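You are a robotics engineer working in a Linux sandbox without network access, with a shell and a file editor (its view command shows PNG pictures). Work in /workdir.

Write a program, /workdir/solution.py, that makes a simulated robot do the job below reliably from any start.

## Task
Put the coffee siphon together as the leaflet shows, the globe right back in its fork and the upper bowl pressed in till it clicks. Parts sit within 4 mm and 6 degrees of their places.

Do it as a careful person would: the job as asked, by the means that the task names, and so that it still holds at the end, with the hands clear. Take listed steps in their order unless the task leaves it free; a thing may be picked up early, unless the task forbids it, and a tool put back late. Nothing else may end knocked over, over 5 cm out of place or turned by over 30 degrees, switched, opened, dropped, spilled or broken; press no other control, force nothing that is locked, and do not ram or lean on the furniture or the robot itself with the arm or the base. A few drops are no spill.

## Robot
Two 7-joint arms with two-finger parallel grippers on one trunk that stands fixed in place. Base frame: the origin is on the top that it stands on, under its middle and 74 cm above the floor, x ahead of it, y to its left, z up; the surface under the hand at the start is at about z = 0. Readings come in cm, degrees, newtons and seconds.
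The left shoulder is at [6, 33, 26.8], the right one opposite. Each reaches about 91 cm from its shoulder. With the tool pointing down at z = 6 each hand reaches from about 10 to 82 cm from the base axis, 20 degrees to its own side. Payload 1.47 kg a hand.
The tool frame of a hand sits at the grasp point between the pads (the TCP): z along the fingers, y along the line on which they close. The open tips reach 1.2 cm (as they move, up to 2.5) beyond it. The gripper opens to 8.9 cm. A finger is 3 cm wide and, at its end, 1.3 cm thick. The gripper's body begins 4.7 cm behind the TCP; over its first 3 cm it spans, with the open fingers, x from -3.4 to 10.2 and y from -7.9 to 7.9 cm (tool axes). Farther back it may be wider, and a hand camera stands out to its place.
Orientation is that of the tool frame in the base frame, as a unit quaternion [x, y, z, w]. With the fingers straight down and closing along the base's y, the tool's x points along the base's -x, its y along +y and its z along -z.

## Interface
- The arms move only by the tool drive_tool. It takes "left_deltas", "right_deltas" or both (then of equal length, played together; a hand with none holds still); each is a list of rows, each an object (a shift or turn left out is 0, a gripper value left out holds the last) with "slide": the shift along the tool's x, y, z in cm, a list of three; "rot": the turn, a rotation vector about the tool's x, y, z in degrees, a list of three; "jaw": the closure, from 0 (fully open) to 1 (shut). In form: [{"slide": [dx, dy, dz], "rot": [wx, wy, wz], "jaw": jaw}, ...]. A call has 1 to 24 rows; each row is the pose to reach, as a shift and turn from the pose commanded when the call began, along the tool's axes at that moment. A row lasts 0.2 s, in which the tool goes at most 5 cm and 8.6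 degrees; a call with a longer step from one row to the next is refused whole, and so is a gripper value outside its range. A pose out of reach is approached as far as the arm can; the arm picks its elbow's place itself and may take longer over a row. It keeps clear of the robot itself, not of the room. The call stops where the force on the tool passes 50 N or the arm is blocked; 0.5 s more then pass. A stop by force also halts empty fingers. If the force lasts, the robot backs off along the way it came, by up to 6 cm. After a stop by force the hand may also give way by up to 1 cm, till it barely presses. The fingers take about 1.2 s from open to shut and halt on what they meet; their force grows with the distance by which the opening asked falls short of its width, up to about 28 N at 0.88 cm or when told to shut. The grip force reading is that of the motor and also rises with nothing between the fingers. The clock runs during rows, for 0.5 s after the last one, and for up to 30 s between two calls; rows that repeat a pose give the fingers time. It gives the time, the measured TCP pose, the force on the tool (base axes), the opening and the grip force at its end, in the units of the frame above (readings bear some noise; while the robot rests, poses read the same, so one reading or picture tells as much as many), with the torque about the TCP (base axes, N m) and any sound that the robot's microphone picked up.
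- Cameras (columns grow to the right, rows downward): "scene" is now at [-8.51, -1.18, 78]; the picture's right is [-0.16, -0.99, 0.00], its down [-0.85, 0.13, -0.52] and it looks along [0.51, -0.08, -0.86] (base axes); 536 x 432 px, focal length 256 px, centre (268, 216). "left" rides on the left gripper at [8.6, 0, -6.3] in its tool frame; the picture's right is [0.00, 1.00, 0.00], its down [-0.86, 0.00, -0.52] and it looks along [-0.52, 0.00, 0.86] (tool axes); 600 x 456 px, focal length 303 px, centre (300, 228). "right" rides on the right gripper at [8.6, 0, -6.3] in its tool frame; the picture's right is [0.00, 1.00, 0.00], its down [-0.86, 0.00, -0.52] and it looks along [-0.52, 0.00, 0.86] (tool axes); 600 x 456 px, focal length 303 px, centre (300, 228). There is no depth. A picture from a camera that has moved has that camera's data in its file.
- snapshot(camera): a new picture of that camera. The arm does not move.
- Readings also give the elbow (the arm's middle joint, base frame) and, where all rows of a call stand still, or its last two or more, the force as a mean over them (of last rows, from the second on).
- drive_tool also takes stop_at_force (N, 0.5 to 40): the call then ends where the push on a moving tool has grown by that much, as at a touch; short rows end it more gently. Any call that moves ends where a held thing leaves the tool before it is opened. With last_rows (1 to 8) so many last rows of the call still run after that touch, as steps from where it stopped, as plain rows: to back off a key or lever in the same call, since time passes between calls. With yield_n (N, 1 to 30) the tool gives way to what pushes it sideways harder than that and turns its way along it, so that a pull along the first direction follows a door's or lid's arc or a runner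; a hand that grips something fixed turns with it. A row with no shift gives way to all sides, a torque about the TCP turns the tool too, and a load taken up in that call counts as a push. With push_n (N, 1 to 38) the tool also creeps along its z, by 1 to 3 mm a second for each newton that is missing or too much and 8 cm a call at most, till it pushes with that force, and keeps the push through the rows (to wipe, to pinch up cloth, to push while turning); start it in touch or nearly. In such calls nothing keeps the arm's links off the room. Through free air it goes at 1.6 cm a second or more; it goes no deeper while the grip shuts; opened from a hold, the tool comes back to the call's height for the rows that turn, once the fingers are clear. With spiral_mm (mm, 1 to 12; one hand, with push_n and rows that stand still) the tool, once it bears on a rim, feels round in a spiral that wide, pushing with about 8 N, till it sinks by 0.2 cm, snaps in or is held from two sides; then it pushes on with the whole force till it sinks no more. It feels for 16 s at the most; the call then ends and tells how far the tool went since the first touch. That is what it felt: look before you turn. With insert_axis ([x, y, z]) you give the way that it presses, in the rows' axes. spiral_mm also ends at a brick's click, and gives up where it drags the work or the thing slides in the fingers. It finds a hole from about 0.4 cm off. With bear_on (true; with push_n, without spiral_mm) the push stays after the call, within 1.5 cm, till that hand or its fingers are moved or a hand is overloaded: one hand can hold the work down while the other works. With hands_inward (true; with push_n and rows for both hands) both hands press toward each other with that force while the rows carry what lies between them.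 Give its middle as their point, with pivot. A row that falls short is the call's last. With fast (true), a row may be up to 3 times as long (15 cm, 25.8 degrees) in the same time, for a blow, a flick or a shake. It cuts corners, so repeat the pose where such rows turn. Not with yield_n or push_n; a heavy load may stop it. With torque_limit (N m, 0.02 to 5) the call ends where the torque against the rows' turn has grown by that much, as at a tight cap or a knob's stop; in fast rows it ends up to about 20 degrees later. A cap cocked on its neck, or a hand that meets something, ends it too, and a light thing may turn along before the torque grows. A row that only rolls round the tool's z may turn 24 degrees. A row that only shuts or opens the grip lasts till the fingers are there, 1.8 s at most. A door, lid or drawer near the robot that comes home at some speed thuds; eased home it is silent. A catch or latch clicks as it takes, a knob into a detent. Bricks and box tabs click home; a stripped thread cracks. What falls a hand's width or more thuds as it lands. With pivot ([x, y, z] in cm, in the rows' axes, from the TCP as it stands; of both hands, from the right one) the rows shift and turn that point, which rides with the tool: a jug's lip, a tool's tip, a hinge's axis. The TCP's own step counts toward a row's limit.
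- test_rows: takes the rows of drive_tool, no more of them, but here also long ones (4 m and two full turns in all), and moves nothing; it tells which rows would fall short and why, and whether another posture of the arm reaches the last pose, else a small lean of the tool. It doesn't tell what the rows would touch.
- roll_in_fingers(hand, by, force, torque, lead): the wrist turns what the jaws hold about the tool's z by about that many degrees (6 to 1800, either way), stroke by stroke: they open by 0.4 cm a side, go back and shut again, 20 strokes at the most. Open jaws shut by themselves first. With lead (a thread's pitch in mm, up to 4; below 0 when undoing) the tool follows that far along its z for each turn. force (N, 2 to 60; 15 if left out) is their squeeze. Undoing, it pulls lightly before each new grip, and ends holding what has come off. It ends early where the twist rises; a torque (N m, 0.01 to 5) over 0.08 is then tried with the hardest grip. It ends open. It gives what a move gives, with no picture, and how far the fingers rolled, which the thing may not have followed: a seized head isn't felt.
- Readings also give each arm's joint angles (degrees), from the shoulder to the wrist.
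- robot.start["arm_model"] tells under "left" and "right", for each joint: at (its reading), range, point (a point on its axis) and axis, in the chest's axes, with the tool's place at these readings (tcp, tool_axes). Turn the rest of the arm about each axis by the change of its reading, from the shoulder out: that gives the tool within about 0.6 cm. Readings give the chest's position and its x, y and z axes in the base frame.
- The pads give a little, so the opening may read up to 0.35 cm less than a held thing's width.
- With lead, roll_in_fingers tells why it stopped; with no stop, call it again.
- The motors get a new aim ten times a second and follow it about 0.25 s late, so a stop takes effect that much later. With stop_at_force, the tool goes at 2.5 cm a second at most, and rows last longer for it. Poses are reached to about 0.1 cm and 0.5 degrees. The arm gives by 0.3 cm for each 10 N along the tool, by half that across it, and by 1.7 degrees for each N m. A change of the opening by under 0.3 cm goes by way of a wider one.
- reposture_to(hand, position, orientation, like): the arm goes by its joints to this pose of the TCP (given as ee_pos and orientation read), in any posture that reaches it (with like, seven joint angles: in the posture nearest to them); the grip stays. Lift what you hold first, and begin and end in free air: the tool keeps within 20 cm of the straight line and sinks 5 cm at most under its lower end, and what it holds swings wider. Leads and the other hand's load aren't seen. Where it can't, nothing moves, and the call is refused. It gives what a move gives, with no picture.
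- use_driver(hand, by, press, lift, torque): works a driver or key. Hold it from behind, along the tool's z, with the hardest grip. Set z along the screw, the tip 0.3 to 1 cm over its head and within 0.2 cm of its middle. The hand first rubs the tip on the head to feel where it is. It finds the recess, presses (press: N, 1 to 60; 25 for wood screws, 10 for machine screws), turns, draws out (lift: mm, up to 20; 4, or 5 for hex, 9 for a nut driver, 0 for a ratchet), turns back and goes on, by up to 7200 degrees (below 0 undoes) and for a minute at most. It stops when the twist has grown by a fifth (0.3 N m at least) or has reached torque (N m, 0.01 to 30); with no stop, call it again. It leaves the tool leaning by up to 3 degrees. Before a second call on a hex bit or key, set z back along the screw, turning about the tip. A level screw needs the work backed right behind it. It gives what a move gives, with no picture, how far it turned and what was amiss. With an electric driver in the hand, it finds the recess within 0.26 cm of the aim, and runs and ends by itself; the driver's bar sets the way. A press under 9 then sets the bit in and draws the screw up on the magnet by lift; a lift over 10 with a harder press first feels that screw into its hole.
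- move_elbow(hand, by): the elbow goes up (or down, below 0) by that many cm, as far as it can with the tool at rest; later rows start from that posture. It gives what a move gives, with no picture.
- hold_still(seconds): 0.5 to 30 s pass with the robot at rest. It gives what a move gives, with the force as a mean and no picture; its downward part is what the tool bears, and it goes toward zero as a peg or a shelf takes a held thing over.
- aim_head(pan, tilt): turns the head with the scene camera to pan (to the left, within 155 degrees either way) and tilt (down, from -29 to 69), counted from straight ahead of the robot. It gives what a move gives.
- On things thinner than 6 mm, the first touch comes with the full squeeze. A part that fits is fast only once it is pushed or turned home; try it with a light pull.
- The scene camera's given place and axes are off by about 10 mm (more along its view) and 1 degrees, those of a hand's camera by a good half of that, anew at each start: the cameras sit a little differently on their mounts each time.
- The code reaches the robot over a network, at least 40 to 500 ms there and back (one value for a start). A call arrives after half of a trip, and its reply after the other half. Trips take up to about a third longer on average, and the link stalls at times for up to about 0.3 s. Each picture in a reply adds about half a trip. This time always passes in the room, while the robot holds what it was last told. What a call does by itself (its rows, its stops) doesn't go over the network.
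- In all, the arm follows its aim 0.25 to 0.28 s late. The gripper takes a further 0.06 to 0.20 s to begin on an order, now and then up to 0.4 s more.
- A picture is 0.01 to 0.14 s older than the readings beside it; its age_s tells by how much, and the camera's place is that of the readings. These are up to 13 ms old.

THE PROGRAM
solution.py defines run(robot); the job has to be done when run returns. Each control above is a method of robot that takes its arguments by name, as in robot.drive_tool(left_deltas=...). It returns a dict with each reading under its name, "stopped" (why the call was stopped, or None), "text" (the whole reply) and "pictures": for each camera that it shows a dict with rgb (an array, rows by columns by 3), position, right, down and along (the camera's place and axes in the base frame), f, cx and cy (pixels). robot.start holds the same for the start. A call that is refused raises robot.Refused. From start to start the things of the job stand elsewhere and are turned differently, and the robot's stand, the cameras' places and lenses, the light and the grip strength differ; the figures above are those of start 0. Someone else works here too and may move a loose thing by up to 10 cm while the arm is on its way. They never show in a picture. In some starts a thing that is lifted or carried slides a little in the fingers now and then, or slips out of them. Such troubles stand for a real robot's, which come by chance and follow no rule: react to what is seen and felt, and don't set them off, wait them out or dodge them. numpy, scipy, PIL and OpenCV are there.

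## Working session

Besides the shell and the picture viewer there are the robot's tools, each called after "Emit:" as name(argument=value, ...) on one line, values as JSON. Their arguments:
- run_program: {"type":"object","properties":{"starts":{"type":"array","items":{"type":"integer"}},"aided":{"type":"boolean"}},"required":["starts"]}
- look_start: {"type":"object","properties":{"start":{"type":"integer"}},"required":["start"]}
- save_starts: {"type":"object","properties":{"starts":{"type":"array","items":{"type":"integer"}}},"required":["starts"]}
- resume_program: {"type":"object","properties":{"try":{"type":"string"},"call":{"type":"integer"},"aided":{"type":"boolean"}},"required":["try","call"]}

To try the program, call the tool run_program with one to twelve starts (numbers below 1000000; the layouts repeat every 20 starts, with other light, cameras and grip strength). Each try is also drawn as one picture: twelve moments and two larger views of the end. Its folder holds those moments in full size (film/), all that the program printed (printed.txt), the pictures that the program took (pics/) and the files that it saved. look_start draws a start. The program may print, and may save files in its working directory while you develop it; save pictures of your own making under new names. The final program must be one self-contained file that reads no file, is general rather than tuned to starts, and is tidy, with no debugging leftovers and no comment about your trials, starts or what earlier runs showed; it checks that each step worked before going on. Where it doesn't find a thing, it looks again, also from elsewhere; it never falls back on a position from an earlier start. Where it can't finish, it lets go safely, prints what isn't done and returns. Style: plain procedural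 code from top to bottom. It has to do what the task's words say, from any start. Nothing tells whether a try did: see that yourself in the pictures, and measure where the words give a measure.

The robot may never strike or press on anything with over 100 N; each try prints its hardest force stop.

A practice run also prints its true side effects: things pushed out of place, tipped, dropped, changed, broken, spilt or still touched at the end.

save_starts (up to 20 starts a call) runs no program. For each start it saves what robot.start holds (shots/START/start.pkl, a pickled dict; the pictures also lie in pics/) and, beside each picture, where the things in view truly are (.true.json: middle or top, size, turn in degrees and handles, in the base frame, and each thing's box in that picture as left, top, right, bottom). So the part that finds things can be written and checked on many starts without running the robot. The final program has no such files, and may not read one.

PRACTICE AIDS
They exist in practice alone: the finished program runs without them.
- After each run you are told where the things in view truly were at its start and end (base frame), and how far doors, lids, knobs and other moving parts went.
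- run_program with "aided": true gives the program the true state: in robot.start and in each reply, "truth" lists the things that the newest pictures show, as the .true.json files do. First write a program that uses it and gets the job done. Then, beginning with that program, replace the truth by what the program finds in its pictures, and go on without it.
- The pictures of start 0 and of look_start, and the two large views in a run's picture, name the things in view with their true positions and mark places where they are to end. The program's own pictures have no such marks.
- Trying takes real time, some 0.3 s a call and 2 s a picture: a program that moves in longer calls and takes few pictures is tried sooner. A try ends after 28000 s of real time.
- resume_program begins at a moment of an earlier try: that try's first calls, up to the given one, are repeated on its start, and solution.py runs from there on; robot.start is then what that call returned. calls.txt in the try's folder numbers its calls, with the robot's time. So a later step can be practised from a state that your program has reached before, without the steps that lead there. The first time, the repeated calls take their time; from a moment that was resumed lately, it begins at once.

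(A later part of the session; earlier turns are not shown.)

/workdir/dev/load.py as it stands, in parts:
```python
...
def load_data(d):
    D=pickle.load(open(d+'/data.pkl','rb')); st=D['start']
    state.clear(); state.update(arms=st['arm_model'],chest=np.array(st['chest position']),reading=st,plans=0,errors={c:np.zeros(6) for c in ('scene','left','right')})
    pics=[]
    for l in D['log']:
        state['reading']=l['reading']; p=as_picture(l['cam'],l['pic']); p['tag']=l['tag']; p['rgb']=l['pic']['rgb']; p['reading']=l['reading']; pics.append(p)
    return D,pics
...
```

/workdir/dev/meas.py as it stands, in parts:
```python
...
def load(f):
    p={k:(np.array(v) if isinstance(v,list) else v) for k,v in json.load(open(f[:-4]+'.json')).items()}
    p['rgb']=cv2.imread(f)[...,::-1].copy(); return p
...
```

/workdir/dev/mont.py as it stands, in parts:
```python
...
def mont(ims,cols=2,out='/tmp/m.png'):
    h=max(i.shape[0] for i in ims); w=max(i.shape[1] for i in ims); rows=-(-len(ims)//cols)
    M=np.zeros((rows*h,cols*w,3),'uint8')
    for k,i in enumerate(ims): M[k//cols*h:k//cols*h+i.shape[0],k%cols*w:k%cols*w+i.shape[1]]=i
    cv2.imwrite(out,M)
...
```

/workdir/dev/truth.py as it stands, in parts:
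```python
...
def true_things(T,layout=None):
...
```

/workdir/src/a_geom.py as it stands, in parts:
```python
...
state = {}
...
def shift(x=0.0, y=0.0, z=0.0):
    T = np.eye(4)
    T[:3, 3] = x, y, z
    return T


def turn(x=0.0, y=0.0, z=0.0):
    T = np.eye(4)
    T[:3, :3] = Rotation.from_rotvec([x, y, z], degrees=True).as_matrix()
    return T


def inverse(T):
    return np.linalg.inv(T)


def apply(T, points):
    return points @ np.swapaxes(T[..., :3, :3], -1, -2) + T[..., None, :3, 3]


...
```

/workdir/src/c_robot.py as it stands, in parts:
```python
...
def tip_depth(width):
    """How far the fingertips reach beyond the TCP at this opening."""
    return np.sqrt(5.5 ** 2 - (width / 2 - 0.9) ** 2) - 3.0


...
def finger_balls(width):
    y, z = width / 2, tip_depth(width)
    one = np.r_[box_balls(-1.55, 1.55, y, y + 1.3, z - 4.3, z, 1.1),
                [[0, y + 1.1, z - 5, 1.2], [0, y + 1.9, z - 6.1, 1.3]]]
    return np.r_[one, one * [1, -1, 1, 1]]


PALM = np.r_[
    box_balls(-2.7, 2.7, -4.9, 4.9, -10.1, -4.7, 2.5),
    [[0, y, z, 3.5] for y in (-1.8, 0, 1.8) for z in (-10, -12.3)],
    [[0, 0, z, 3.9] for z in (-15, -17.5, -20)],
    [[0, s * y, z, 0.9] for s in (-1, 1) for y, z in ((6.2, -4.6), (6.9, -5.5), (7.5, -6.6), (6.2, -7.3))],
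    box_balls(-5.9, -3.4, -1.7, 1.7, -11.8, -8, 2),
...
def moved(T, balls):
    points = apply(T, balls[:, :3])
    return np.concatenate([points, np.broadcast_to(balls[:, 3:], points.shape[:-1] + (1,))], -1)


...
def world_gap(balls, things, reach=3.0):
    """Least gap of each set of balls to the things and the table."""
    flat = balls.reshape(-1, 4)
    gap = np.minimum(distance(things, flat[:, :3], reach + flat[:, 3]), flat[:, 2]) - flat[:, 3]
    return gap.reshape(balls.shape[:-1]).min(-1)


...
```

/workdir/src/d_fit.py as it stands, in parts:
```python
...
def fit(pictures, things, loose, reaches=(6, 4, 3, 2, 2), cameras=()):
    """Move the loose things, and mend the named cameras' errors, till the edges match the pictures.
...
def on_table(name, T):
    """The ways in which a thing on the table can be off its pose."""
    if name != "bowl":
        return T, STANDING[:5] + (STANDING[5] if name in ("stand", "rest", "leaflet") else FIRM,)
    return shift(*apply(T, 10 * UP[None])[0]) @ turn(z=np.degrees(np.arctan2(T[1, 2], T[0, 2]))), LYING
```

```bash
cd /workdir; cat dev/load.py dev/truth.py dev/r_data.py dev/mont.py tab.py; python3 tab.py
```

```text
import sys,glob,pickle,json,time
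sys.path.insert(0,'/workdir/dev')
for _f in sorted(glob.glob('/workdir/src/[a-z]_*.py')): exec(compile(open(_f).read(),_f,'exec'))
np.set_printoptions(precision=2, suppress=True, linewidth=170)
def start_of(s): return pickle.load(open(f'/workdir/shots/{s}/start.pkl','rb'))
def truth_of(s):
    T={}
    for c in ['scene','left','right']:
        for t in json.load(open(f'/workdir/shots/{s%20}/pics/000_{c}.true.json'))['things']: T[t['name']]=t
    return T
exec(open('/workdir/dev/truth.py').read())
from mont import mont
def load_data(d):
    D=pickle.load(open(d+'/data.pkl','rb')); st=D['start']
    state.clear(); state.update(arms=st['arm_model'],chest=np.array(st['chest position']),reading=st,plans=0,errors={c:np.zeros(6) for c in ('scene','left','right')})
    pics=[]
    for l in D['log']:
        state['reading']=l['reading']; p=as_picture(l['cam'],l['pic']); p['tag']=l['tag']; p['rgb']=l['pic']['rgb']; p['reading']=l['reading']; pics.append(p)
    return D,pics
def overlay(p,things,names=None,z=2,crop=None,gain=1.4):
    im=cv2.resize(np.clip(p['rgb'][...,::-1]*gain,0,255).astype('uint8'),None,fx=z,fy=z,interpolation=cv2.INTER_CUBIC); allp=[]
    for n in names or things:
        i=contour(p,n,things); px=project(p,apply(things[n],SHAPES[n]['edges'][i,0]))[0]
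        for u,v in (px+.5)*z-.5: cv2.circle(im,(int(round(u)),int(round(v))),1 if z>2 else 0,(0,0,255) if z>2 else (0,255,255),-1)
    if crop:
        c=(project(p,np.array([crop[0]]))[0][0]*z).astype(int); h=crop[1]
        im=cv2.copyMakeBorder(im,h,h,h,h,cv2.BORDER_CONSTANT); c=np.clip(c,0,[600*z,456*z]); im=im[c[1]:c[1]+2*h,c[0]:c[0]+2*h]
    return im
NAMES={'siphon stand':'stand','spirit burner':'burner','glass globe':'globe','filter rod':'rod','siphon lid':'lid','upper bowl':'bowl','leaflet':'leaflet','wooden bowl rest':'rest'}
BOWL_AZ={0:116,1:116,2:-55,3:56,4:102,5:-130,6:-139,7:141,8:-118,9:14,10:-31,11:138,12:109,13:147,14:54,15:33,16:43,17:-78,18:32,19:30}
def true_things(T,layout=None):
    out={}
    for n,t in T.items():
        n=NAMES[n]; x,y,z=t['centre']; h=t['size'][2]; P=shift(x,y,round(z-h/2,1) if n=='rod' else 0)
        if n=='stand': P=P@turn(z=t['yaw']-90)@shift(2.02)
        elif n=='leaflet': P=P@turn(z=t['yaw']-90)
        elif n=='rest': P=P@turn(z=t['yaw'])
        elif n=='bowl': P=shift(x,y,z)@turn(z=BOWL_AZ.get(layout,0))@turn(y=t['tilt'])@shift(z=-9.75)
        out[n]=P
    return out
import pickle,time
def shot(cam,tag):
    rest()
    r=call('snapshot',camera=cam); p=r['pictures'][cam]; TR.append(r)
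    LOG.append(dict(cam=cam,tag=tag,pic=p,reading={k:v for k,v in state['reading'].items() if k not in('pictures','text')}))
LOG=[];TR=[];CLOSE=False
def run(robot):
    np.set_printoptions(precision=2,suppress=True,linewidth=170)
    st=robot.start
    state.update(robot=robot,arms=st['arm_model'],chest=np.array(st['chest position']),reading=st,plans=0,things={'unseen':np.eye(4)})
    state['aim']={h:tool_pose(h) for h in HANDS}
    for h in HANDS: glide(h,shift(z=44-tool_pose(h)[2,3])@tool_pose(h),step=4)
    for h in HANDS: park(h)
    call('aim_head',pan=0,tilt=62)
    shot('scene','survey')
    for h in HANDS:
        sd=1 if h=='left' else -1
        for (x,y),lean,bear,roll in [((50,0),15,135,90),((42,20),12,60,180),((22,0),20,45,260)]:
            t=time.time()
            ok=go_to_one_of(h,view_poses((x,sd*y,0),54,[lean],[sd*bear],[90+sd*(roll+d) for d in(-20,0,20)]))
            if ok: shot(h,"survey")
            else: print("NOVIEW",h,x,y)
        park(h)
    T={}
    for r in [st]+TR:
        for t in r['truth']: T[t['name']]=t
    state['things']=th=true_things(T)
    b=T['upper bowl']['centre']; th.pop('bowl')
    if CLOSE:
      for h in HANDS:
        for n,z,away,lean in [('stand',10,28,35),('stand',10,28,50),('bowl',2.5,24,25),('globe',8,22,45),('burner',2,20,45),('lid',1,20,45),('rod',2,26,45)]:
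            c=np.array(b) if n=='bowl' else th[n][:3,3]+[0,0,z]
            b0=np.random.uniform(0,360)
            for k in range(4):
                P=view_poses(c,away,[lean],[b0+90*k+d for d in(-25,0,25)],range(0,360,45))
                P=P[P[:,2,3]>12]
                if go_to_one_of(h,P): shot(h,n); break
        park(h)
    pickle.dump(dict(log=LOG,truth=T,start={k:v for k,v in st.items() if k!='pictures'}),open('data.pkl','wb'))
import cv2,sys,numpy as np
def mont(ims,cols=2,out='/tmp/m.png'):
    h=max(i.shape[0] for i in ims); w=max(i.shape[1] for i in ims); rows=-(-len(ims)//cols)
    M=np.zeros((rows*h,cols*w,3),'uint8')
    for k,i in enumerate(ims): M[k//cols*h:k//cols*h+i.shape[0],k%cols*w:k%cols*w+i.shape[1]]=i
    cv2.imwrite(out,M)
if __name__=='__main__':
    a=sys.argv[1:]; flip='-f' in a; a=[x for x in a if x!='-f']; cols=int(a[0])
    ims=[]
    for f in a[1:]:
        im=cv2.imread(f)
        if flip: im=im[::-1,::-1].copy()
        cv2.putText(im,f.split('/')[-1],(3,14),0,0.45,(0,255,255),1); ims.append(im)
    mont(ims,cols)
import json,pickle,glob
for s in range(20):
    T={}
    for c in ['scene','left','right']:
        for t in json.load(open(f'shots/{s}/pics/000_{c}.true.json'))['things']: T[t['name']]=t
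    d=pickle.load(open(f'shots/{s}/start.pkl','rb'))
    print(s,'L',d['left_ee_pos'],'R',d['right_ee_pos'],d['head pan, tilt'],d['chest position'], d['pictures']['scene']['position'], d['arm_model']['left']['point'][0], d['pictures']['left']['f'])
    for n in sorted(T):
        t=T[n]; print('    %-18s'%n,t['centre'],t['size'],t['yaw'],t['tilt'],t['foot_top_z'],{k:v for k,v in t.items() if k not in('name','centre','size','yaw','tilt','foot_top_z','box')})
0 L [50.55, 1.02, 31.44] R [38.67, -31.02, 34.75] [-8.9, 58.8] [0.01, -0.0, 26.8] [-8.51 -1.18 78.  ] [6.0, 33.0, 0.0] 303.0
    filter rod         [24.0, 10.1, 12.1] [2.1, 2.1, 12.3] 128.0 0 [5.9, 18.2] {}
    glass globe        [55.6, -23.6, 5.6] [8.0, 8.0, 11.2] 129.0 0 [0.0, 11.2] {}
    leaflet            [39.5, -48.3, 13.3] [42.0, 19.3, 26.5] 133.0 0 [0.0, 26.5] {}
    siphon lid         [46.2, 5.3, 1.6] [6.2, 6.2, 3.1] 172.0 0 [0.0, 3.1] {}
    siphon stand       [36.4, -17.7, 8.9] [12.6, 18.4, 17.7] 53.0 0 [0.0, 17.7] {}
    spirit burner      [44.7, -6.9, 2.3] [5.0, 5.0, 4.6] 21.0 0 [0.0, 4.6] {}
    upper bowl         [24.9, -5.0, 2.8] [6.0, 6.0, 19.5] -155.0 86 [-0.9, 6.5] {}
    wooden bowl rest   [26.8, 6.5, 5.2] [15.2, 8.0, 10.4] 128.0 0 [0.0, 10.4] {}
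1 L [46.3, 1.08, 30.04] R [43.98, -44.67, 37.01] [-22.0, 56.2] [-0.02, 0.01, 26.82] [-8.66 -2.97 78.36] [6.0, 33.0, 0.0] 303.0
    filter rod         [20.5, 0.2, 12.1] [2.1, 2.1, 12.3] 133.0 0 [5.9, 18.2] {}
    glass globe        [55.8, -39.0, 5.6] [8.0, 8.0, 11.2] 57.0 0 [0.0, 11.2] {}
    leaflet            [46.2, -59.2, 13.3] [42.0, 19.3, 26.5] 133.0 0 [0.0, 26.5] {}
    siphon lid         [60.0, -12.9, 1.6] [6.2, 6.2, 3.1] -176.0 0 [0.0, 3.1] {}
    siphon stand       [38.5, -21.5, 8.9] [12.6, 18.4, 17.7] 65.0 0 [0.0, 17.7] {}
    spirit burner      [67.1, -32.1, 2.3] [5.0, 5.0, 4.6] 18.0 0 [0.0, 4.6] {}
    upper bowl         [33.1, -4.4, 2.5] [6.0, 6.0, 19.5] -154.0 79 [-2.3, 7.3] {}
    wooden bowl rest   [23.6, -3.1, 5.2] [15.2, 8.0, 10.4] 133.0 0 [0.0, 10.4] {}
2 L [46.26, 0.13, 27.29] R [42.57, -47.9, 30.99] [-1.7, 59.2] [0.0, -0.0, 26.79] [-8.48 -0.22 77.95] [6.0, 33.0, 0.0] 303.0
    filter rod         [32.7, 17.6, 12.1] [2.1, 2.1, 12.3] 100.0 0 [5.9, 18.2] {}
    glass globe        [58.3, -31.6, 5.6] [8.0, 8.0, 11.2] -59.0 0 [0.0, 11.2] {}
    leaflet            [44.4, -52.3, 13.3] [42.0, 19.3, 26.5] 137.0 0 [0.0, 26.5] {}
    siphon lid         [16.7, 10.0, 1.6] [6.2, 6.2, 3.1] 85.0 0 [0.0, 3.1] {}
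    siphon stand       [33.3, -14.4, 8.9] [12.6, 18.4, 17.7] 122.0 0 [0.0, 17.7] {}
    spirit burner      [62.9, -15.2, 2.3] [5.0, 5.0, 4.6] -23.0 0 [0.0, 4.6] {}
    upper bowl         [56.8, -2.8, 2.5] [6.0, 6.0, 19.5] 35.0 79 [-3.0, 8.0] {}
    wooden bowl rest   [33.5, 13.2, 5.2] [15.2, 8.0, 10.4] 100.0 0 [0.0, 10.4] {}
3 L [38.72, -5.82, 30.7] R [33.87, -52.48, 32.05] [-11.0, 56.3] [-0.01, 0.0, 26.79] [-8.23 -1.51 78.34] [6.0, 33.0, 0.0] 303.0
    filter rod         [23.8, 13.8, 12.1] [2.1, 2.1, 12.3] 123.0 0 [5.9, 18.2] {}
    glass globe        [53.1, -31.2, 5.6] [8.0, 8.0, 11.2] -174.0 0 [0.0, 11.2] {}
    leaflet            [39.1, -55.4, 13.3] [42.0, 19.3, 26.5] 133.0 0 [0.0, 26.5] {}
    siphon lid         [49.6, -18.5, 1.6] [6.2, 6.2, 3.1] 59.0 0 [0.0, 3.1] {}
    siphon stand       [35.9, -24.0, 8.9] [12.6, 18.4, 17.7] -144.0 0 [0.0, 17.7] {}
    spirit burner      [37.9, -3.2, 2.3] [5.0, 5.0, 4.6] -56.0 0 [0.0, 4.6] {}
    upper bowl         [33.6, -0.8, 2.5] [6.0, 6.0, 19.5] -34.0 79 [-3.4, 8.5] {}
    wooden bowl rest   [26.2, 10.1, 5.2] [15.2, 8.0, 10.4] 123.0 0 [0.0, 10.4] {}
4 L [39.02, 3.29, 29.38] R [38.12, -26.21, 30.22] [-8.9, 59.9] [-0.01, -0.01, 26.8] [-8.66 -1.15 77.85] [6.0, 33.0, 0.0] 303.0
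    filter rod         [26.4, 7.0, 12.1] [2.1, 2.1, 12.3] 111.0 0 [5.9, 18.2] {}
    glass globe        [56.1, -16.7, 5.6] [8.0, 8.0, 11.2] -74.0 0 [0.0, 11.2] {}
    leaflet            [46.0, -56.8, 13.3] [42.0, 19.3, 26.5] 124.0 0 [0.0, 26.5] {}
    siphon lid         [50.2, -5.5, 1.6] [6.2, 6.2, 3.1] -142.0 0 [0.0, 3.1] {}
    siphon stand       [34.7, -14.9, 8.9] [12.6, 18.4, 17.7] 115.0 0 [0.0, 17.7] {}
    spirit burner      [64.6, -27.0, 2.3] [5.0, 5.0, 4.6] -76.0 0 [0.0, 4.6] {}
    upper bowl         [22.8, -5.8, 2.5] [6.0, 6.0, 19.5] -168.0 79 [-3.0, 8.0] {}
    wooden bowl rest   [28.0, 2.8, 5.2] [15.2, 8.0, 10.4] 111.0 0 [0.0, 10.4] {}
5 L [46.28, -0.53, 29.72] R [43.91, -44.52, 31.32] [-10.5, 57.2] [-0.01, -0.01, 26.8] [-8.34 -1.43 78.22] [6.0, 33.0, 0.0] 303.0
    filter rod         [18.1, 3.1, 12.1] [2.1, 2.1, 12.3] 145.0 0 [5.9, 18.2] {}
    glass globe        [58.2, -20.8, 5.6] [8.0, 8.0, 11.2] -48.0 0 [0.0, 11.2] {}
    leaflet            [44.3, -52.6, 13.3] [42.0, 19.3, 26.5] 132.0 0 [0.0, 26.5] {}
    siphon lid         [43.6, 0.8, 1.6] [6.2, 6.2, 3.1] 9.0 0 [0.0, 3.1] {}
    siphon stand       [36.1, -18.5, 8.9] [12.6, 18.4, 17.7] 134.0 0 [0.0, 17.7] {}
    spirit burner      [48.4, -28.6, 2.3] [5.0, 5.0, 4.6] -76.0 0 [0.0, 4.6] {}
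    upper bowl         [28.7, -6.8, 2.5] [6.0, 6.0, 19.5] -40.0 79 [-2.6, 7.7] {}
    wooden bowl rest   [21.7, 0.6, 5.2] [15.2, 8.0, 10.4] 145.0 0 [0.0, 10.4] {}
6 L [31.7, 4.57, 37.89] R [43.53, -42.12, 34.94] [-7.5, 61.9] [0.01, 0.01, 26.8] [-8.91 -0.94 77.6 ] [6.0, 33.0, 0.0] 303.0
    filter rod         [8.6, 9.6, 12.1] [2.1, 2.1, 12.3] 134.0 0 [5.9, 18.2] {}
    glass globe        [47.5, -24.1, 5.6] [8.0, 8.0, 11.2] 114.0 0 [0.0, 11.2] {}
    leaflet            [41.3, -53.1, 13.3] [42.0, 19.3, 26.5] 147.0 0 [0.0, 26.5] {}
    siphon lid         [26.2, 10.3, 1.6] [6.2, 6.2, 3.1] -106.0 0 [0.0, 3.1] {}
    siphon stand       [22.3, -10.8, 8.9] [12.6, 18.4, 17.7] 43.0 0 [0.0, 17.7] {}
    spirit burner      [42.0, -15.9, 2.3] [5.0, 5.0, 4.6] -124.0 0 [0.0, 4.6] {}
    upper bowl         [38.5, -1.2, 2.5] [6.0, 6.0, 19.5] -49.0 79 [-2.3, 7.3] {}
    wooden bowl rest   [11.7, 6.3, 5.2] [15.2, 8.0, 10.4] 134.0 0 [0.0, 10.4] {}
7 L [38.29, 8.16, 31.97] R [47.34, -39.55, 28.0] [-4.5, 69.4] [-0.0, -0.01, 26.8] [-9.98 -0.47 76.74] [6.0, 33.0, 0.0] 303.0
    filter rod         [28.2, -31.4, 12.1] [2.1, 2.1, 12.3] -69.0 0 [5.9, 18.2] {}
    glass globe        [23.9, 4.9, 5.6] [8.0, 8.0, 11.2] -122.0 0 [0.0, 11.2] {}
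    leaflet            [48.7, 14.0, 13.3] [42.0, 19.3, 26.5] -95.0 0 [0.0, 26.5] {}
    siphon lid         [7.9, 8.9, 1.6] [6.2, 6.2, 3.1] 170.0 0 [0.0, 3.1] {}
    siphon stand       [6.2, -12.5, 8.9] [12.6, 18.4, 17.7] 88.0 0 [0.0, 17.7] {}
    spirit burner      [7.1, 19.9, 2.3] [5.0, 5.0, 4.6] 50.0 0 [0.0, 4.6] {}
    upper bowl         [25.3, -7.9, 2.5] [6.0, 6.0, 19.5] -129.0 79 [-2.3, 7.3] {}
    wooden bowl rest   [26.6, -27.2, 5.2] [15.2, 8.0, 10.4] -69.0 0 [0.0, 10.4] {}
8 L [38.68, 6.04, 31.6] R [38.25, -26.08, 29.4] [-6.7, 60.5] [0.01, -0.01, 26.8] [-8.7  -0.86 77.79] [6.0, 33.0, 0.0] 303.0
    filter rod         [16.9, 15.5, 12.1] [2.1, 2.1, 12.3] 162.0 0 [5.9, 18.2] {}
    glass globe        [48.7, -28.3, 5.6] [8.0, 8.0, 11.2] 116.0 0 [0.0, 11.2] {}
    leaflet            [38.9, -53.0, 13.3] [42.0, 19.3, 26.5] 126.0 0 [0.0, 26.5] {}
    siphon lid         [43.8, 10.1, 1.6] [6.2, 6.2, 3.1] -56.0 0 [0.0, 3.1] {}
    siphon stand       [34.5, -13.4, 8.9] [12.6, 18.4, 17.7] 15.0 0 [0.0, 17.7] {}
    spirit burner      [60.8, -10.5, 2.3] [5.0, 5.0, 4.6] -169.0 0 [0.0, 4.6] {}
    upper bowl         [22.0, 6.9, 2.7] [6.0, 6.0, 19.5] -28.0 82 [-1.7, 7.0] {}
    wooden bowl rest   [21.2, 14.1, 5.2] [15.2, 8.0, 10.4] 162.0 0 [0.0, 10.4] {}
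9 L [38.82, 4.99, 27.77] R [48.76, -41.98, 27.14] [-0.8, 58.9] [-0.0, 0.01, 26.78] [-8.43 -0.11 77.99] [6.0, 33.0, 0.0] 303.0
    filter rod         [16.9, 3.3, 12.1] [2.1, 2.1, 12.3] 147.0 0 [5.9, 18.2] {}
    glass globe        [62.1, -22.5, 5.6] [8.0, 8.0, 11.2] 45.0 0 [0.0, 11.2] {}
    leaflet            [48.2, -58.9, 13.3] [42.0, 19.3, 26.5] 121.0 0 [0.0, 26.5] {}
    siphon lid         [47.8, 4.1, 1.6] [6.2, 6.2, 3.1] -124.0 0 [0.0, 3.1] {}
    siphon stand       [39.2, -18.0, 8.9] [12.6, 18.4, 17.7] -138.0 0 [0.0, 17.7] {}
    spirit burner      [56.7, -7.4, 2.3] [5.0, 5.0, 4.6] 84.0 0 [0.0, 4.6] {}
    upper bowl         [25.1, 5.4, 2.7] [6.0, 6.0, 19.5] 104.0 82 [-1.7, 7.0] {}
    wooden bowl rest   [20.6, 0.8, 5.2] [15.2, 8.0, 10.4] 147.0 0 [0.0, 10.4] {}
10 L [31.86, 3.61, 37.89] R [49.84, -44.06, 30.88] [-9.3, 53.2] [0.01, 0.0, 26.81] [-7.81 -1.34 78.79] [6.0, 33.0, 0.0] 303.0
    filter rod         [23.9, -7.1, 12.1] [2.1, 2.1, 12.3] 153.0 0 [5.9, 18.2] {}
    glass globe        [47.2, -29.5, 5.6] [8.0, 8.0, 11.2] -42.0 0 [0.0, 11.2] {}
    leaflet            [40.5, -50.5, 13.3] [42.0, 19.3, 26.5] 129.0 0 [0.0, 26.5] {}
    siphon lid         [33.7, 2.7, 1.6] [6.2, 6.2, 3.1] -75.0 0 [0.0, 3.1] {}
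    siphon stand       [56.5, -8.7, 8.9] [12.6, 18.4, 17.7] -136.0 0 [0.0, 17.7] {}
    spirit burner      [42.1, 11.4, 2.3] [5.0, 5.0, 4.6] 39.0 0 [0.0, 4.6] {}
    upper bowl         [44.8, -17.2, 2.5] [6.0, 6.0, 19.5] 59.0 79 [-3.4, 8.4] {}
    wooden bowl rest   [27.9, -9.2, 5.2] [15.2, 8.0, 10.4] 153.0 0 [0.0, 10.4] {}
11 L [37.37, 11.69, 31.34] R [37.15, -12.45, 31.72] [4.3, 59.7] [0.0, 0.01, 26.79] [-8.56  0.56 77.89] [6.0, 33.0, 0.0] 303.0
    filter rod         [25.4, 2.0, 12.1] [2.1, 2.1, 12.3] 142.0 0 [5.9, 18.2] {}
    glass globe        [48.7, -15.8, 5.6] [8.0, 8.0, 11.2] 1.0 0 [0.0, 11.2] {}
    siphon lid         [60.9, -7.1, 1.6] [6.2, 6.2, 3.1] -104.0 0 [0.0, 3.1] {}
    siphon stand       [42.1, 8.8, 8.9] [12.6, 18.4, 17.7] 26.0 0 [0.0, 17.7] {}
    spirit burner      [64.4, -16.5, 2.3] [5.0, 5.0, 4.6] -27.0 0 [0.0, 4.6] {}
    upper bowl         [20.8, -6.9, 2.5] [6.0, 6.0, 19.5] -132.0 79 [-2.3, 7.3] {}
    wooden bowl rest   [28.9, -0.8, 5.2] [15.2, 8.0, 10.4] 142.0 0 [0.0, 10.4] {}
12 L [39.01, 3.45, 31.35] R [38.6, -40.11, 37.7] [-7.8, 58.2] [0.01, 0.0, 26.79] [-8.41 -1.03 78.09] [6.0, 33.0, 0.0] 303.0
    filter rod         [16.1, 3.9, 12.1] [2.1, 2.1, 12.3] 134.0 0 [5.9, 18.2] {}
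    glass globe        [55.0, -21.1, 5.6] [8.0, 8.0, 11.2] 36.0 0 [0.0, 11.2] {}
    leaflet            [34.8, -53.9, 13.3] [42.0, 19.3, 26.5] 140.0 0 [0.0, 26.5] {}
    siphon lid         [21.9, 15.2, 1.6] [6.2, 6.2, 3.1] -50.0 0 [0.0, 3.1] {}
    siphon stand       [33.4, -21.8, 8.9] [12.6, 18.4, 17.7] -149.0 0 [0.0, 17.7] {}
    spirit burner      [47.1, -6.5, 2.3] [5.0, 5.0, 4.6] 84.0 0 [0.0, 4.6] {}
    upper bowl         [46.3, 6.2, 2.5] [6.0, 6.0, 19.5] -161.0 79 [-2.9, 8.0] {}
    wooden bowl rest   [19.2, 0.6, 5.2] [15.2, 8.0, 10.4] 134.0 0 [0.0, 10.4] {}
13 L [53.02, 1.44, 30.36] R [49.84, -43.86, 32.73] [-4.4, 59.8] [-0.0, -0.0, 26.8] [-8.57 -0.56 77.88] [6.0, 33.0, 0.0] 303.0
    filter rod         [17.5, -0.7, 12.1] [2.1, 2.1, 12.3] 135.0 0 [5.9, 18.2] {}
    glass globe        [43.2, -32.7, 5.6] [8.0, 8.0, 11.2] -65.0 0 [0.0, 11.2] {}
    leaflet            [30.1, -58.0, 13.3] [42.0, 19.3, 26.5] 136.0 0 [0.0, 26.5] {}
    siphon lid         [49.5, -1.1, 1.6] [6.2, 6.2, 3.1] 70.0 0 [0.0, 3.1] {}
    siphon stand       [37.7, -13.2, 8.9] [12.6, 18.4, 17.7] -28.0 0 [0.0, 17.7] {}
    spirit burner      [57.2, -15.9, 2.3] [5.0, 5.0, 4.6] -83.0 0 [0.0, 4.6] {}
    upper bowl         [26.1, 5.0, 2.5] [6.0, 6.0, 19.5] -123.0 79 [-2.9, 8.0] {}
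    wooden bowl rest   [20.7, -3.9, 5.2] [15.2, 8.0, 10.4] 135.0 0 [0.0, 10.4] {}
14 L [46.21, 2.38, 34.97] R [42.55, -35.17, 30.16] [-18.2, 53.2] [-0.0, 0.0, 26.79] [-8.12 -2.6  78.78] [6.0, 33.0, 0.0] 303.0
    filter rod         [24.3, 15.4, 12.1] [2.1, 2.1, 12.3] 143.0 0 [5.9, 18.2] {}
    glass globe        [39.0, -29.6, 5.6] [8.0, 8.0, 11.2] 142.0 0 [0.0, 11.2] {}
    leaflet            [34.5, -54.6, 13.3] [42.0, 19.3, 26.5] 138.0 0 [0.0, 26.5] {}
    siphon lid         [47.9, 3.8, 1.6] [6.2, 6.2, 3.1] 123.0 0 [0.0, 3.1] {}
    siphon stand       [38.2, -11.3, 8.9] [12.6, 18.4, 17.7] 135.0 0 [0.0, 17.7] {}
    spirit burner      [54.3, -28.7, 2.3] [5.0, 5.0, 4.6] 43.0 0 [0.0, 4.6] {}
    upper bowl         [34.6, 4.1, 2.5] [6.0, 6.0, 19.5] 144.0 79 [-2.3, 7.3] {}
    wooden bowl rest   [28.0, 12.7, 5.2] [15.2, 8.0, 10.4] 143.0 0 [0.0, 10.4] {}
15 L [46.23, 2.13, 36.47] R [43.75, -30.66, 28.57] [-2.7, 63.0] [-0.01, 0.01, 26.81] [-9.01 -0.33 77.47] [6.0, 33.0, 0.0] 303.0
    filter rod         [15.9, 1.4, 12.1] [2.1, 2.1, 12.3] 131.0 0 [5.9, 18.2] {}
    glass globe        [57.6, -25.4, 5.6] [8.0, 8.0, 11.2] 170.0 0 [0.0, 11.2] {}
    leaflet            [36.5, -52.8, 13.3] [42.0, 19.3, 26.5] 132.0 0 [0.0, 26.5] {}
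    siphon lid         [36.4, 10.9, 1.6] [6.2, 6.2, 3.1] -97.0 0 [0.0, 3.1] {}
    siphon stand       [37.8, -18.3, 8.9] [12.6, 18.4, 17.7] -43.0 0 [0.0, 17.7] {}
    spirit burner      [48.2, -6.1, 2.3] [5.0, 5.0, 4.6] -35.0 0 [0.0, 4.6] {}
    upper bowl         [13.9, -7.9, 2.8] [6.0, 6.0, 19.5] 123.0 77 [-2.3, 8.0] {}
    wooden bowl rest   [18.9, -2.0, 5.2] [15.2, 8.0, 10.4] 131.0 0 [0.0, 10.4] {}
16 L [46.26, 0.37, 33.33] R [43.66, -40.81, 36.62] [-5.3, 59.5] [0.01, -0.01, 26.8] [-8.54 -0.69 77.92] [6.0, 33.0, 0.0] 303.0
    filter rod         [20.9, 8.8, 12.1] [2.1, 2.1, 12.3] 135.0 0 [5.9, 18.2] {}
    glass globe        [44.0, -22.3, 5.6] [8.0, 8.0, 11.2] 133.0 0 [0.0, 11.2] {}
    leaflet            [35.1, -52.6, 13.3] [42.0, 19.3, 26.5] 135.0 0 [0.0, 26.5] {}
    siphon lid         [17.2, -0.4, 1.6] [6.2, 6.2, 3.1] -135.0 0 [0.0, 3.1] {}
    siphon stand       [29.5, -15.3, 8.9] [12.6, 18.4, 17.7] 49.0 0 [0.0, 17.7] {}
    spirit burner      [62.8, -18.5, 2.3] [5.0, 5.0, 4.6] -177.0 0 [0.0, 4.6] {}
    upper bowl         [53.8, 4.2, 2.5] [6.0, 6.0, 19.5] 133.0 79 [-2.3, 7.3] {}
    wooden bowl rest   [24.0, 5.7, 5.2] [15.2, 8.0, 10.4] 135.0 0 [0.0, 10.4] {}
17 L [53.15, -0.73, 26.92] R [46.37, -44.93, 28.54] [-14.7, 58.9] [-0.0, 0.01, 26.8] [-8.68 -1.92 77.99] [6.0, 33.0, 0.0] 303.0
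    filter rod         [16.1, 4.3, 12.1] [2.1, 2.1, 12.3] 149.0 0 [5.9, 18.2] {}
    glass globe        [47.7, -30.3, 5.6] [8.0, 8.0, 11.2] -61.0 0 [0.0, 11.2] {}
    leaflet            [38.4, -56.5, 13.3] [42.0, 19.3, 26.5] 134.0 0 [0.0, 26.5] {}
    siphon lid         [43.4, 5.0, 1.6] [6.2, 6.2, 3.1] -141.0 0 [0.0, 3.1] {}
    siphon stand       [33.0, -18.0, 8.9] [12.6, 18.4, 17.7] 169.0 0 [0.0, 17.7] {}
    spirit burner      [60.4, -25.8, 2.3] [5.0, 5.0, 4.6] -74.0 0 [0.0, 4.6] {}
    upper bowl         [52.3, 0.5, 2.5] [6.0, 6.0, 19.5] 12.0 79 [-3.0, 8.0] {}
    wooden bowl rest   [19.9, 2.0, 5.2] [15.2, 8.0, 10.4] 149.0 0 [0.0, 10.4] {}
18 L [35.88, 15.67, 36.22] R [38.08, -9.17, 30.28] [-4.8, 61.5] [0.0, -0.01, 26.79] [-8.82 -0.61 77.66] [6.0, 33.0, 0.0] 303.0
    filter rod         [43.5, 22.1, 12.1] [2.1, 2.1, 12.3] 24.0 0 [5.9, 18.2] {}
    glass globe        [20.1, -15.3, 5.6] [8.0, 8.0, 11.2] -129.0 0 [0.0, 11.2] {}
    siphon lid         [43.7, 2.3, 1.6] [6.2, 6.2, 3.1] -148.0 0 [0.0, 3.1] {}
    siphon stand       [22.7, 9.6, 8.9] [12.6, 18.4, 17.7] 34.0 0 [0.0, 17.7] {}
    spirit burner      [13.0, 1.7, 2.3] [5.0, 5.0, 4.6] -144.0 0 [0.0, 4.6] {}
    upper bowl         [54.7, 3.2, 2.5] [6.0, 6.0, 19.5] 122.0 79 [-3.3, 8.4] {}
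    wooden bowl rest   [39.5, 20.2, 5.2] [15.2, 8.0, 10.4] 24.0 0 [0.0, 10.4] {}
19 L [38.59, 6.73, 33.58] R [39.12, -31.49, 29.72] [4.3, 56.3] [0.0, 0.01, 26.79] [-8.1   0.6  78.34] [6.0, 33.0, 0.0] 303.0
    filter rod         [25.8, 8.9, 12.1] [2.1, 2.1, 12.3] 122.0 0 [5.9, 18.2] {}
    glass globe        [55.5, -26.6, 5.6] [8.0, 8.0, 11.2] 135.0 0 [0.0, 11.2] {}
    leaflet            [48.9, -60.5, 13.3] [42.0, 19.3, 26.5] 123.0 0 [0.0, 26.5] {}
    siphon lid         [31.3, 19.7, 1.6] [6.2, 6.2, 3.1] 152.0 0 [0.0, 3.1] {}
    siphon stand       [44.2, -15.3, 8.9] [12.6, 18.4, 17.7] -50.0 0 [0.0, 17.7] {}
    spirit burner      [57.0, -1.8, 2.3] [5.0, 5.0, 4.6] -104.0 0 [0.0, 4.6] {}
    upper bowl         [37.9, 0.0, 2.5] [6.0, 6.0, 19.5] 120.0 79 [-2.9, 8.0] {}
    wooden bowl rest   [28.3, 5.1, 5.2] [15.2, 8.0, 10.4] 122.0 0 [0.0, 10.4] {}
```

```bash
cd /workdir; cat > /tmp/v.py <<'E'
exec(open('/workdir/dev/load.py').read())
D,pics=load_data('runs/009_start20')
mont([cv2.resize(p['rgb'][...,::-1],None,fx=0.8,fy=0.8,interpolation=cv2.INTER_AREA) for p in pics[:6]],3)
E
python3 /tmp/v.py; ls runs; ls runs/009_start20
```

```text
002_start1
003_start0
004_start0
005_start0
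006_start16
007_start0
008_start13
008_start16
008_start2
009_start20
009_start21
009_start23
009_start24
009_start25
009_start26
009_start27
009_start28
009_start29
010_start30
010_start31
010_start32
010_start34
010_start35
010_start37
010_start38
010_start39
calls.txt
data.pkl
film
film.png
pics
printed.txt
solution.py
```

View /tmp/m.png

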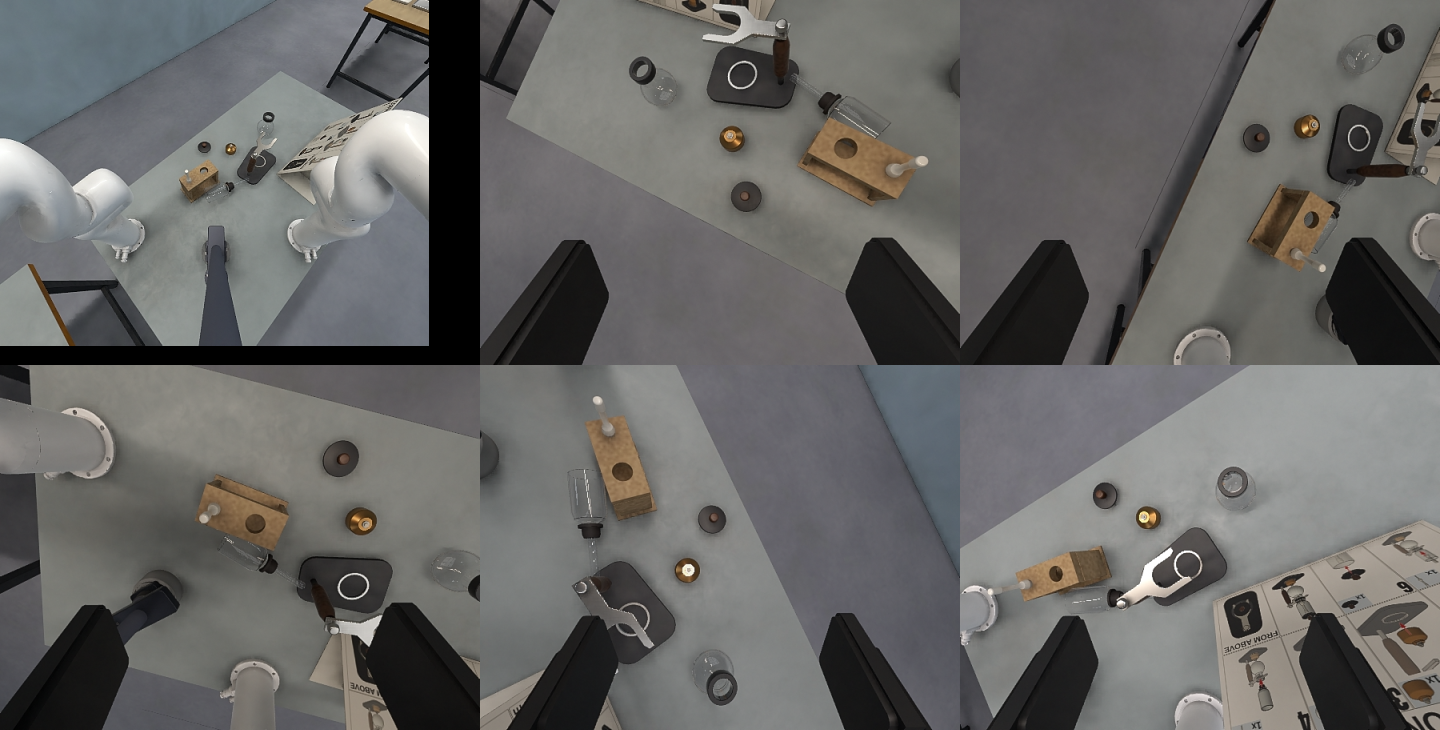

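```bash
cd /workdir; cat dev/t_fit.py; cat > dev/mkref.py <<'E'
exec(open('/workdir/dev/load.py').read())
import os
REF={}
for d in sorted(glob.glob('runs/0[01][089]_start*')):
    if not os.path.exists(d+'/data.pkl'): continue
    s=int(d.split('start')[1]); D,pics=load_data(d); pics=[p for p in pics if p['tag']=='survey']
    T=true_things(D['truth'],s%20)
    cams=('scene','left','right')
    big=[n for n in ('stand','rest') if n in T]
    th,sup=fit(pics,T,{n:on_table(n,T[n]) for n in big},(10,8,6,4,3,2),cams)
    th,sup=fit(pics,th,{n:on_table(n,th[n]) for n in th if n!='leaflet'},(6,5,4,3,2,2),cams)
    if 'leaflet' in th:
        th,s2=fit(pics,th,{'leaflet':on_table('leaflet',th['leaflet'])}); sup.update(s2)
    REF[s%20]=dict(dir=d,things=th,errors=dict(state['errors']),truth=T,sup=sup)
    print(s,' '.join(f"{n}:{np.linalg.norm(th[n][:3,3]-T[n][:3,3]):.2f}/{sup[n][0]:.2f}" for n in sorted(th)),flush=True)
pickle.dump(REF,open('dev/ref.pkl','wb'))
E
time python3 dev/mkref.py
```

```text
exec(open('/workdir/dev/load.py').read())
s=int(sys.argv[1]); D,pics=load_data(f'/workdir/runs/008_start{s}')
th0=true_things(D['truth'],s); th=dict(th0)
t=time.time()
names=['stand','rest','globe','burner','lid']
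th,sup=fit(pics,th,{n:(th[n],(.04,.04,FIRM,FIRM,FIRM,.4)) for n in names},(12,10,8,6,4,3,2,2),('scene','left','right'))
print(time.time()-t,sup,state['errors'])
th,sup=fit(pics,th,{n:on_table(n,th[n]) for n in th},(10,8,6,4,3,2,2),())
print(time.time()-t,sup)
for n in th: print(n,to_twist(inverse(th0[n])@th[n]))
pickle.dump((th,state['errors']),open(f'/tmp/fit{s}.pkl','wb'))
mont([overlay(p,th) for p in pics[5:9]],2)
print([(i,p['tag']) for i,p in enumerate(pics)])
13 bowl:0.44/0.51 burner:0.19/0.74 globe:0.19/0.69 leaflet:0.29/0.59 lid:0.18/0.82 rest:0.12/0.63 rod:0.15/0.66 stand:0.17/0.77
16 bowl:0.13/0.59 burner:0.12/0.79 globe:0.17/0.73 leaflet:0.24/0.62 lid:0.04/0.81 rest:0.11/0.71 rod:0.07/0.70 stand:0.09/0.79
2 bowl:0.50/0.52 burner:0.12/0.74 globe:0.11/0.65 leaflet:0.17/0.62 lid:0.18/0.76 rest:0.09/0.63 rod:0.07/0.54 stand:0.07/0.73
20 bowl:0.25/0.64 burner:0.12/0.81 globe:0.20/0.74 leaflet:0.19/0.69 lid:0.09/0.86 rest:0.09/0.73 rod:0.15/0.66 stand:0.11/0.80
21 bowl:0.18/0.55 burner:0.16/0.80 globe:0.12/0.64 leaflet:0.23/0.65 lid:0.05/0.76 rest:0.09/0.63 rod:0.09/0.64 stand:0.07/0.77
23 bowl:1.33/0.53 burner:0.09/0.66 globe:0.15/0.62 leaflet:0.33/0.52 lid:0.06/0.75 rest:0.10/0.62 rod:0.12/0.47 stand:0.13/0.77
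24 bowl:0.65/0.53 burner:0.01/0.73 globe:0.09/0.66 leaflet:0.18/0.64 lid:0.03/0.79 rest:0.05/0.63 rod:0.04/0.55 stand:0.11/0.77
25 bowl:0.29/0.49 burner:0.07/0.74 globe:0.04/0.68 leaflet:0.22/0.58 lid:0.06/0.78 rest:0.05/0.62 rod:0.16/0.51 stand:0.10/0.76
26 bowl:0.24/0.50 burner:0.12/0.72 globe:0.16/0.67 leaflet:0.42/0.61 lid:0.07/0.82 rest:0.08/0.69 rod:0.13/0.64 stand:0.07/0.75
27 bowl:0.10/0.53 burner:0.04/0.75 globe:0.05/0.69 leaflet:0.05/0.44 lid:0.07/0.74 rest:0.08/0.65 rod:0.16/0.52 stand:0.19/0.77
28 bowl:0.36/0.54 burner:0.13/0.75 globe:0.12/0.61 leaflet:0.19/0.55 lid:0.19/0.81 rest:0.19/0.67 rod:0.18/0.57 stand:0.10/0.72
29 bowl:0.18/0.62 burner:0.14/0.79 globe:0.12/0.73 leaflet:0.26/0.56 lid:0.16/0.85 rest:0.17/0.70 rod:0.20/0.74 stand:0.15/0.80
30 bowl:1.24/0.57 burner:0.01/0.77 globe:0.17/0.69 leaflet:0.22/0.54 lid:0.10/0.80 rest:0.09/0.67 rod:0.14/0.61 stand:0.08/0.78
31 bowl:0.08/0.46 burner:0.12/0.72 globe:0.11/0.62 leaflet:0.16/0.58 lid:0.11/0.73 rest:0.11/0.59 rod:0.08/0.58 stand:0.03/0.73
32 bowl:0.56/0.59 burner:0.12/0.77 globe:0.16/0.75 leaflet:0.27/0.63 lid:0.10/0.84 rest:0.04/0.74 rod:0.06/0.70 stand:0.14/0.80
34 bowl:0.15/0.62 burner:0.02/0.80 globe:0.10/0.74 leaflet:0.13/0.61 lid:0.01/0.83 rest:0.13/0.65 rod:0.02/0.61 stand:0.09/0.82
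35 bowl:0.40/0.54 burner:0.12/0.76 globe:0.08/0.71 leaflet:0.25/0.66 lid:0.14/0.84 rest:0.17/0.66 rod:0.19/0.75 stand:0.09/0.76
37 bowl:0.36/0.55 burner:0.13/0.77 globe:0.16/0.70 leaflet:0.35/0.52 lid:0.16/0.83 rest:0.09/0.65 rod:0.04/0.67 stand:0.07/0.76
38 bowl:1.12/0.68 burner:0.10/0.80 globe:0.20/0.76 lid:0.16/0.86 rest:0.09/0.73 rod:0.16/0.61 stand:0.08/0.81
39 bowl:0.60/0.52 burner:0.09/0.74 globe:0.10/0.67 lid:0.15/0.81 rest:0.13/0.61 rod:0.10/0.55 stand:0.07/0.76
real	2m4.241s
user	2m36.607s
sys	0m0.773s
```

```bash
cd /workdir; cat > /tmp/b.py <<'E'
exec(open('/workdir/dev/load.py').read())
def grip(tilt,h,inset,w): return shift(z=h)@turn(y=tilt)@turn(x=180)@shift(z=inset-tip_depth(w))
st={'stand':np.eye(4)}
F=finger_balls(5.0)
for t in (36,40,42,44,-60,-66):
  for h,inset in ((2.3,0.8),(2.5,0.8),(2.6,1.0),(2.8,1.2)):
    G=grip(t,h,inset,5.0)
    pick=moved(G,PALM); pg=(pick[:,2]-pick[:,3]).min()
    fg=world_gap(moved(shift(z=1.4)@G,F)[None],st)[0]
    s=np.linspace(0.1,2.55,100); P=apply(inverse(G),np.c_[0*s,0*s,s]); L=np.mean((abs(P[:,0])<1.5)&(P[:,2]<tip_depth(5)))*2.45
    out=[]
    for lean in (0,3,6):
        row=[]
        for a in (0,20,45,90,120):
            aa=a if t>0 else a+180; l=lean*np.sign(t)
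            path=np.array([turn(z=aa)@shift(x*np.sign(t),0,1.4+z+2.5*np.sin(np.radians(lean)))@turn(y=l)@G for x,z in ((6,.8),(4,.8),(2,.8),(1,.8),(0,.8),(0,0))])
            row.append(world_gap(moved(path,PALM),st).min())
        out.append(np.array(row))
    print(t,h,inset,f'table {pg:.2f} ring {fg:.2f} contact {L:.2f}',*out)
E
python3 /tmp/b.py
```

```text
36 2.3 0.8 table 2.06 ring 0.27 contact 1.25 [ 0.27 -0.77 -1.5  -1.25 -2.01] [ 0.29 -0.75 -1.44 -1.   -1.78] [ 0.34 -0.69 -1.17 -0.3  -1.41]
36 2.5 0.8 table 2.26 ring 0.42 contact 1.03 [ 0.27 -0.77 -1.45 -1.45 -2.01] [ 0.29 -0.75 -1.46 -1.   -1.78] [ 0.29 -0.7  -1.37 -0.3  -1.36]
36 2.6 1.0 table 2.20 ring 0.39 contact 1.18 [ 0.27 -0.78 -1.46 -1.39 -1.96] [ 0.29 -0.75 -1.51 -1.13 -1.87] [ 0.29 -0.71 -1.32 -0.43 -1.5 ]
36 2.8 1.2 table 2.24 ring 0.40 contact 1.23 [ 0.19 -0.77 -1.43 -1.43 -1.92] [ 0.29 -0.71 -1.47 -1.25 -1.96] [ 0.29 -0.71 -1.37 -0.51 -1.59]
40 2.3 0.8 table 1.18 ring 0.25 contact 1.30 [ 0.3  -0.73 -1.24 -0.86 -1.78] [ 0.44 -0.65 -0.98 -0.19 -1.41] [ 0.5  -0.27 -0.81  0.33 -1.18]
40 2.5 0.8 table 1.38 ring 0.39 contact 1.10 [ 0.3  -0.77 -1.41 -0.92 -1.78] [ 0.32 -0.69 -1.18 -0.22 -1.41] [ 0.39 -0.28 -0.95  0.14 -1.18]
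40 2.6 1.0 table 1.32 ring 0.34 contact 1.25 [ 0.29 -0.76 -1.39 -1.08 -1.92] [ 0.34 -0.7  -1.14 -0.34 -1.55] [ 0.36 -0.38 -0.99  0.17 -1.22]
40 2.8 1.2 table 1.37 ring 0.38 contact 1.32 [ 0.29 -0.75 -1.43 -1.21 -1.96] [ 0.31 -0.73 -1.19 -0.46 -1.64] [ 0.31 -0.48 -1.08  0.11 -1.27]
42 2.3 0.8 table 0.74 ring 0.23 contact 1.32 [ 0.47 -0.64 -1.08 -0.48 -1.64] [ 0.5  -0.45 -0.84  0.21 -1.27] [ 0.68  0.1  -0.49  0.55 -1.08]
42 2.5 0.8 table 0.94 ring 0.37 contact 1.13 [ 0.36 -0.72 -1.12 -0.54 -1.64] [ 0.36 -0.53 -1.04  0.17 -1.27] [ 0.59  0.04 -0.56  0.41 -1.08]
42 2.6 1.0 table 0.89 ring 0.32 contact 1.30 [ 0.39 -0.71 -1.21 -0.65 -1.73] [ 0.38 -0.59 -1.    0.05 -1.36] [ 0.54 -0.06 -0.68  0.34 -1.18]
42 2.8 1.2 table 0.94 ring 0.35 contact 1.37 [ 0.36 -0.74 -1.29 -0.82 -1.87] [ 0.35 -0.66 -1.06 -0.08 -1.5 ] [ 0.47 -0.19 -0.8   0.22 -1.22]
44 2.3 0.8 table 0.30 ring 0.20 contact 1.37 [ 0.57 -0.51 -0.79 -0.08 -1.45] [ 0.65 -0.12 -0.61  0.5  -1.22] [ 0.65  0.47 -0.07  0.65 -1.04]
44 2.5 0.8 table 0.50 ring 0.34 contact 1.15 [ 0.41 -0.62 -0.99 -0.15 -1.45] [ 0.51 -0.2  -0.78  0.3  -1.18] [ 0.78  0.35 -0.18  0.78 -0.99]
44 2.6 1.0 table 0.46 ring 0.30 contact 1.35 [ 0.45 -0.62 -0.94 -0.25 -1.59] [ 0.48 -0.29 -0.8   0.34 -1.27] [ 0.73  0.29 -0.26  0.69 -1.08]
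44 2.8 1.2 table 0.51 ring 0.35 contact 1.42 [ 0.4  -0.66 -1.   -0.39 -1.73] [ 0.4  -0.4  -0.89  0.27 -1.36] [ 0.65  0.15 -0.44  0.52 -1.18]
-60 2.3 0.8 table 1.92 ring 0.11 contact 1.84 [ 0.49 -0.57 -1.58 -1.35 -1.58] [ 0.49 -0.5  -1.64 -0.63 -1.09] [ 0.49 -0.3  -1.25 -0.1  -0.38]
-60 2.5 0.8 table 2.12 ring 0.24 contact 1.64 [ 0.49 -0.57 -1.69 -1.38 -1.66] [ 0.49 -0.5  -1.62 -0.63 -1.09] [ 0.51 -0.29 -1.21  0.1  -0.34]
-60 2.6 1.0 table 2.12 ring 0.24 contact 1.67 [ 0.49 -0.57 -1.69 -1.54 -1.69] [ 0.49 -0.54 -1.64 -0.8  -1.28] [ 0.51 -0.39 -1.33 -0.06 -0.52]
-60 2.8 1.2 table 2.22 ring 0.35 contact 1.47 [ 0.48 -0.55 -1.62 -1.69 -1.79] [ 0.49 -0.52 -1.74 -0.96 -1.42] [ 0.55 -0.44 -1.46 -0.18 -0.67]
-66 2.3 0.8 table 0.76 ring 0.11 contact 1.89 [ 0.49 -0.42 -1.42 -0.25 -0.62] [ 0.65 -0.24 -0.85  0.16 -0.3 ] [ 0.98 -0.18 -0.19  0.91 -0.12]
-66 2.5 0.8 table 0.96 ring 0.24 contact 1.69 [ 0.49 -0.42 -1.42 -0.15 -0.62] [ 0.66 -0.16 -0.85  0.16 -0.3 ] [ 0.98 -0.21 -0.21  0.95 -0.07]
-66 2.6 1.0 table 0.98 ring 0.27 contact 1.59 [ 0.49 -0.48 -1.54 -0.3  -0.8 ] [ 0.57 -0.13 -1.    0.   -0.44] [ 0.9  -0.18 -0.33  0.74 -0.25]
-66 2.8 1.2 table 1.10 ring 0.38 contact 1.40 [ 0.49 -0.49 -1.62 -0.51 -1.  ] [ 0.51 -0.22 -1.13 -0.   -0.62] [ 0.83 -0.04 -0.5   0.58 -0.39]
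```

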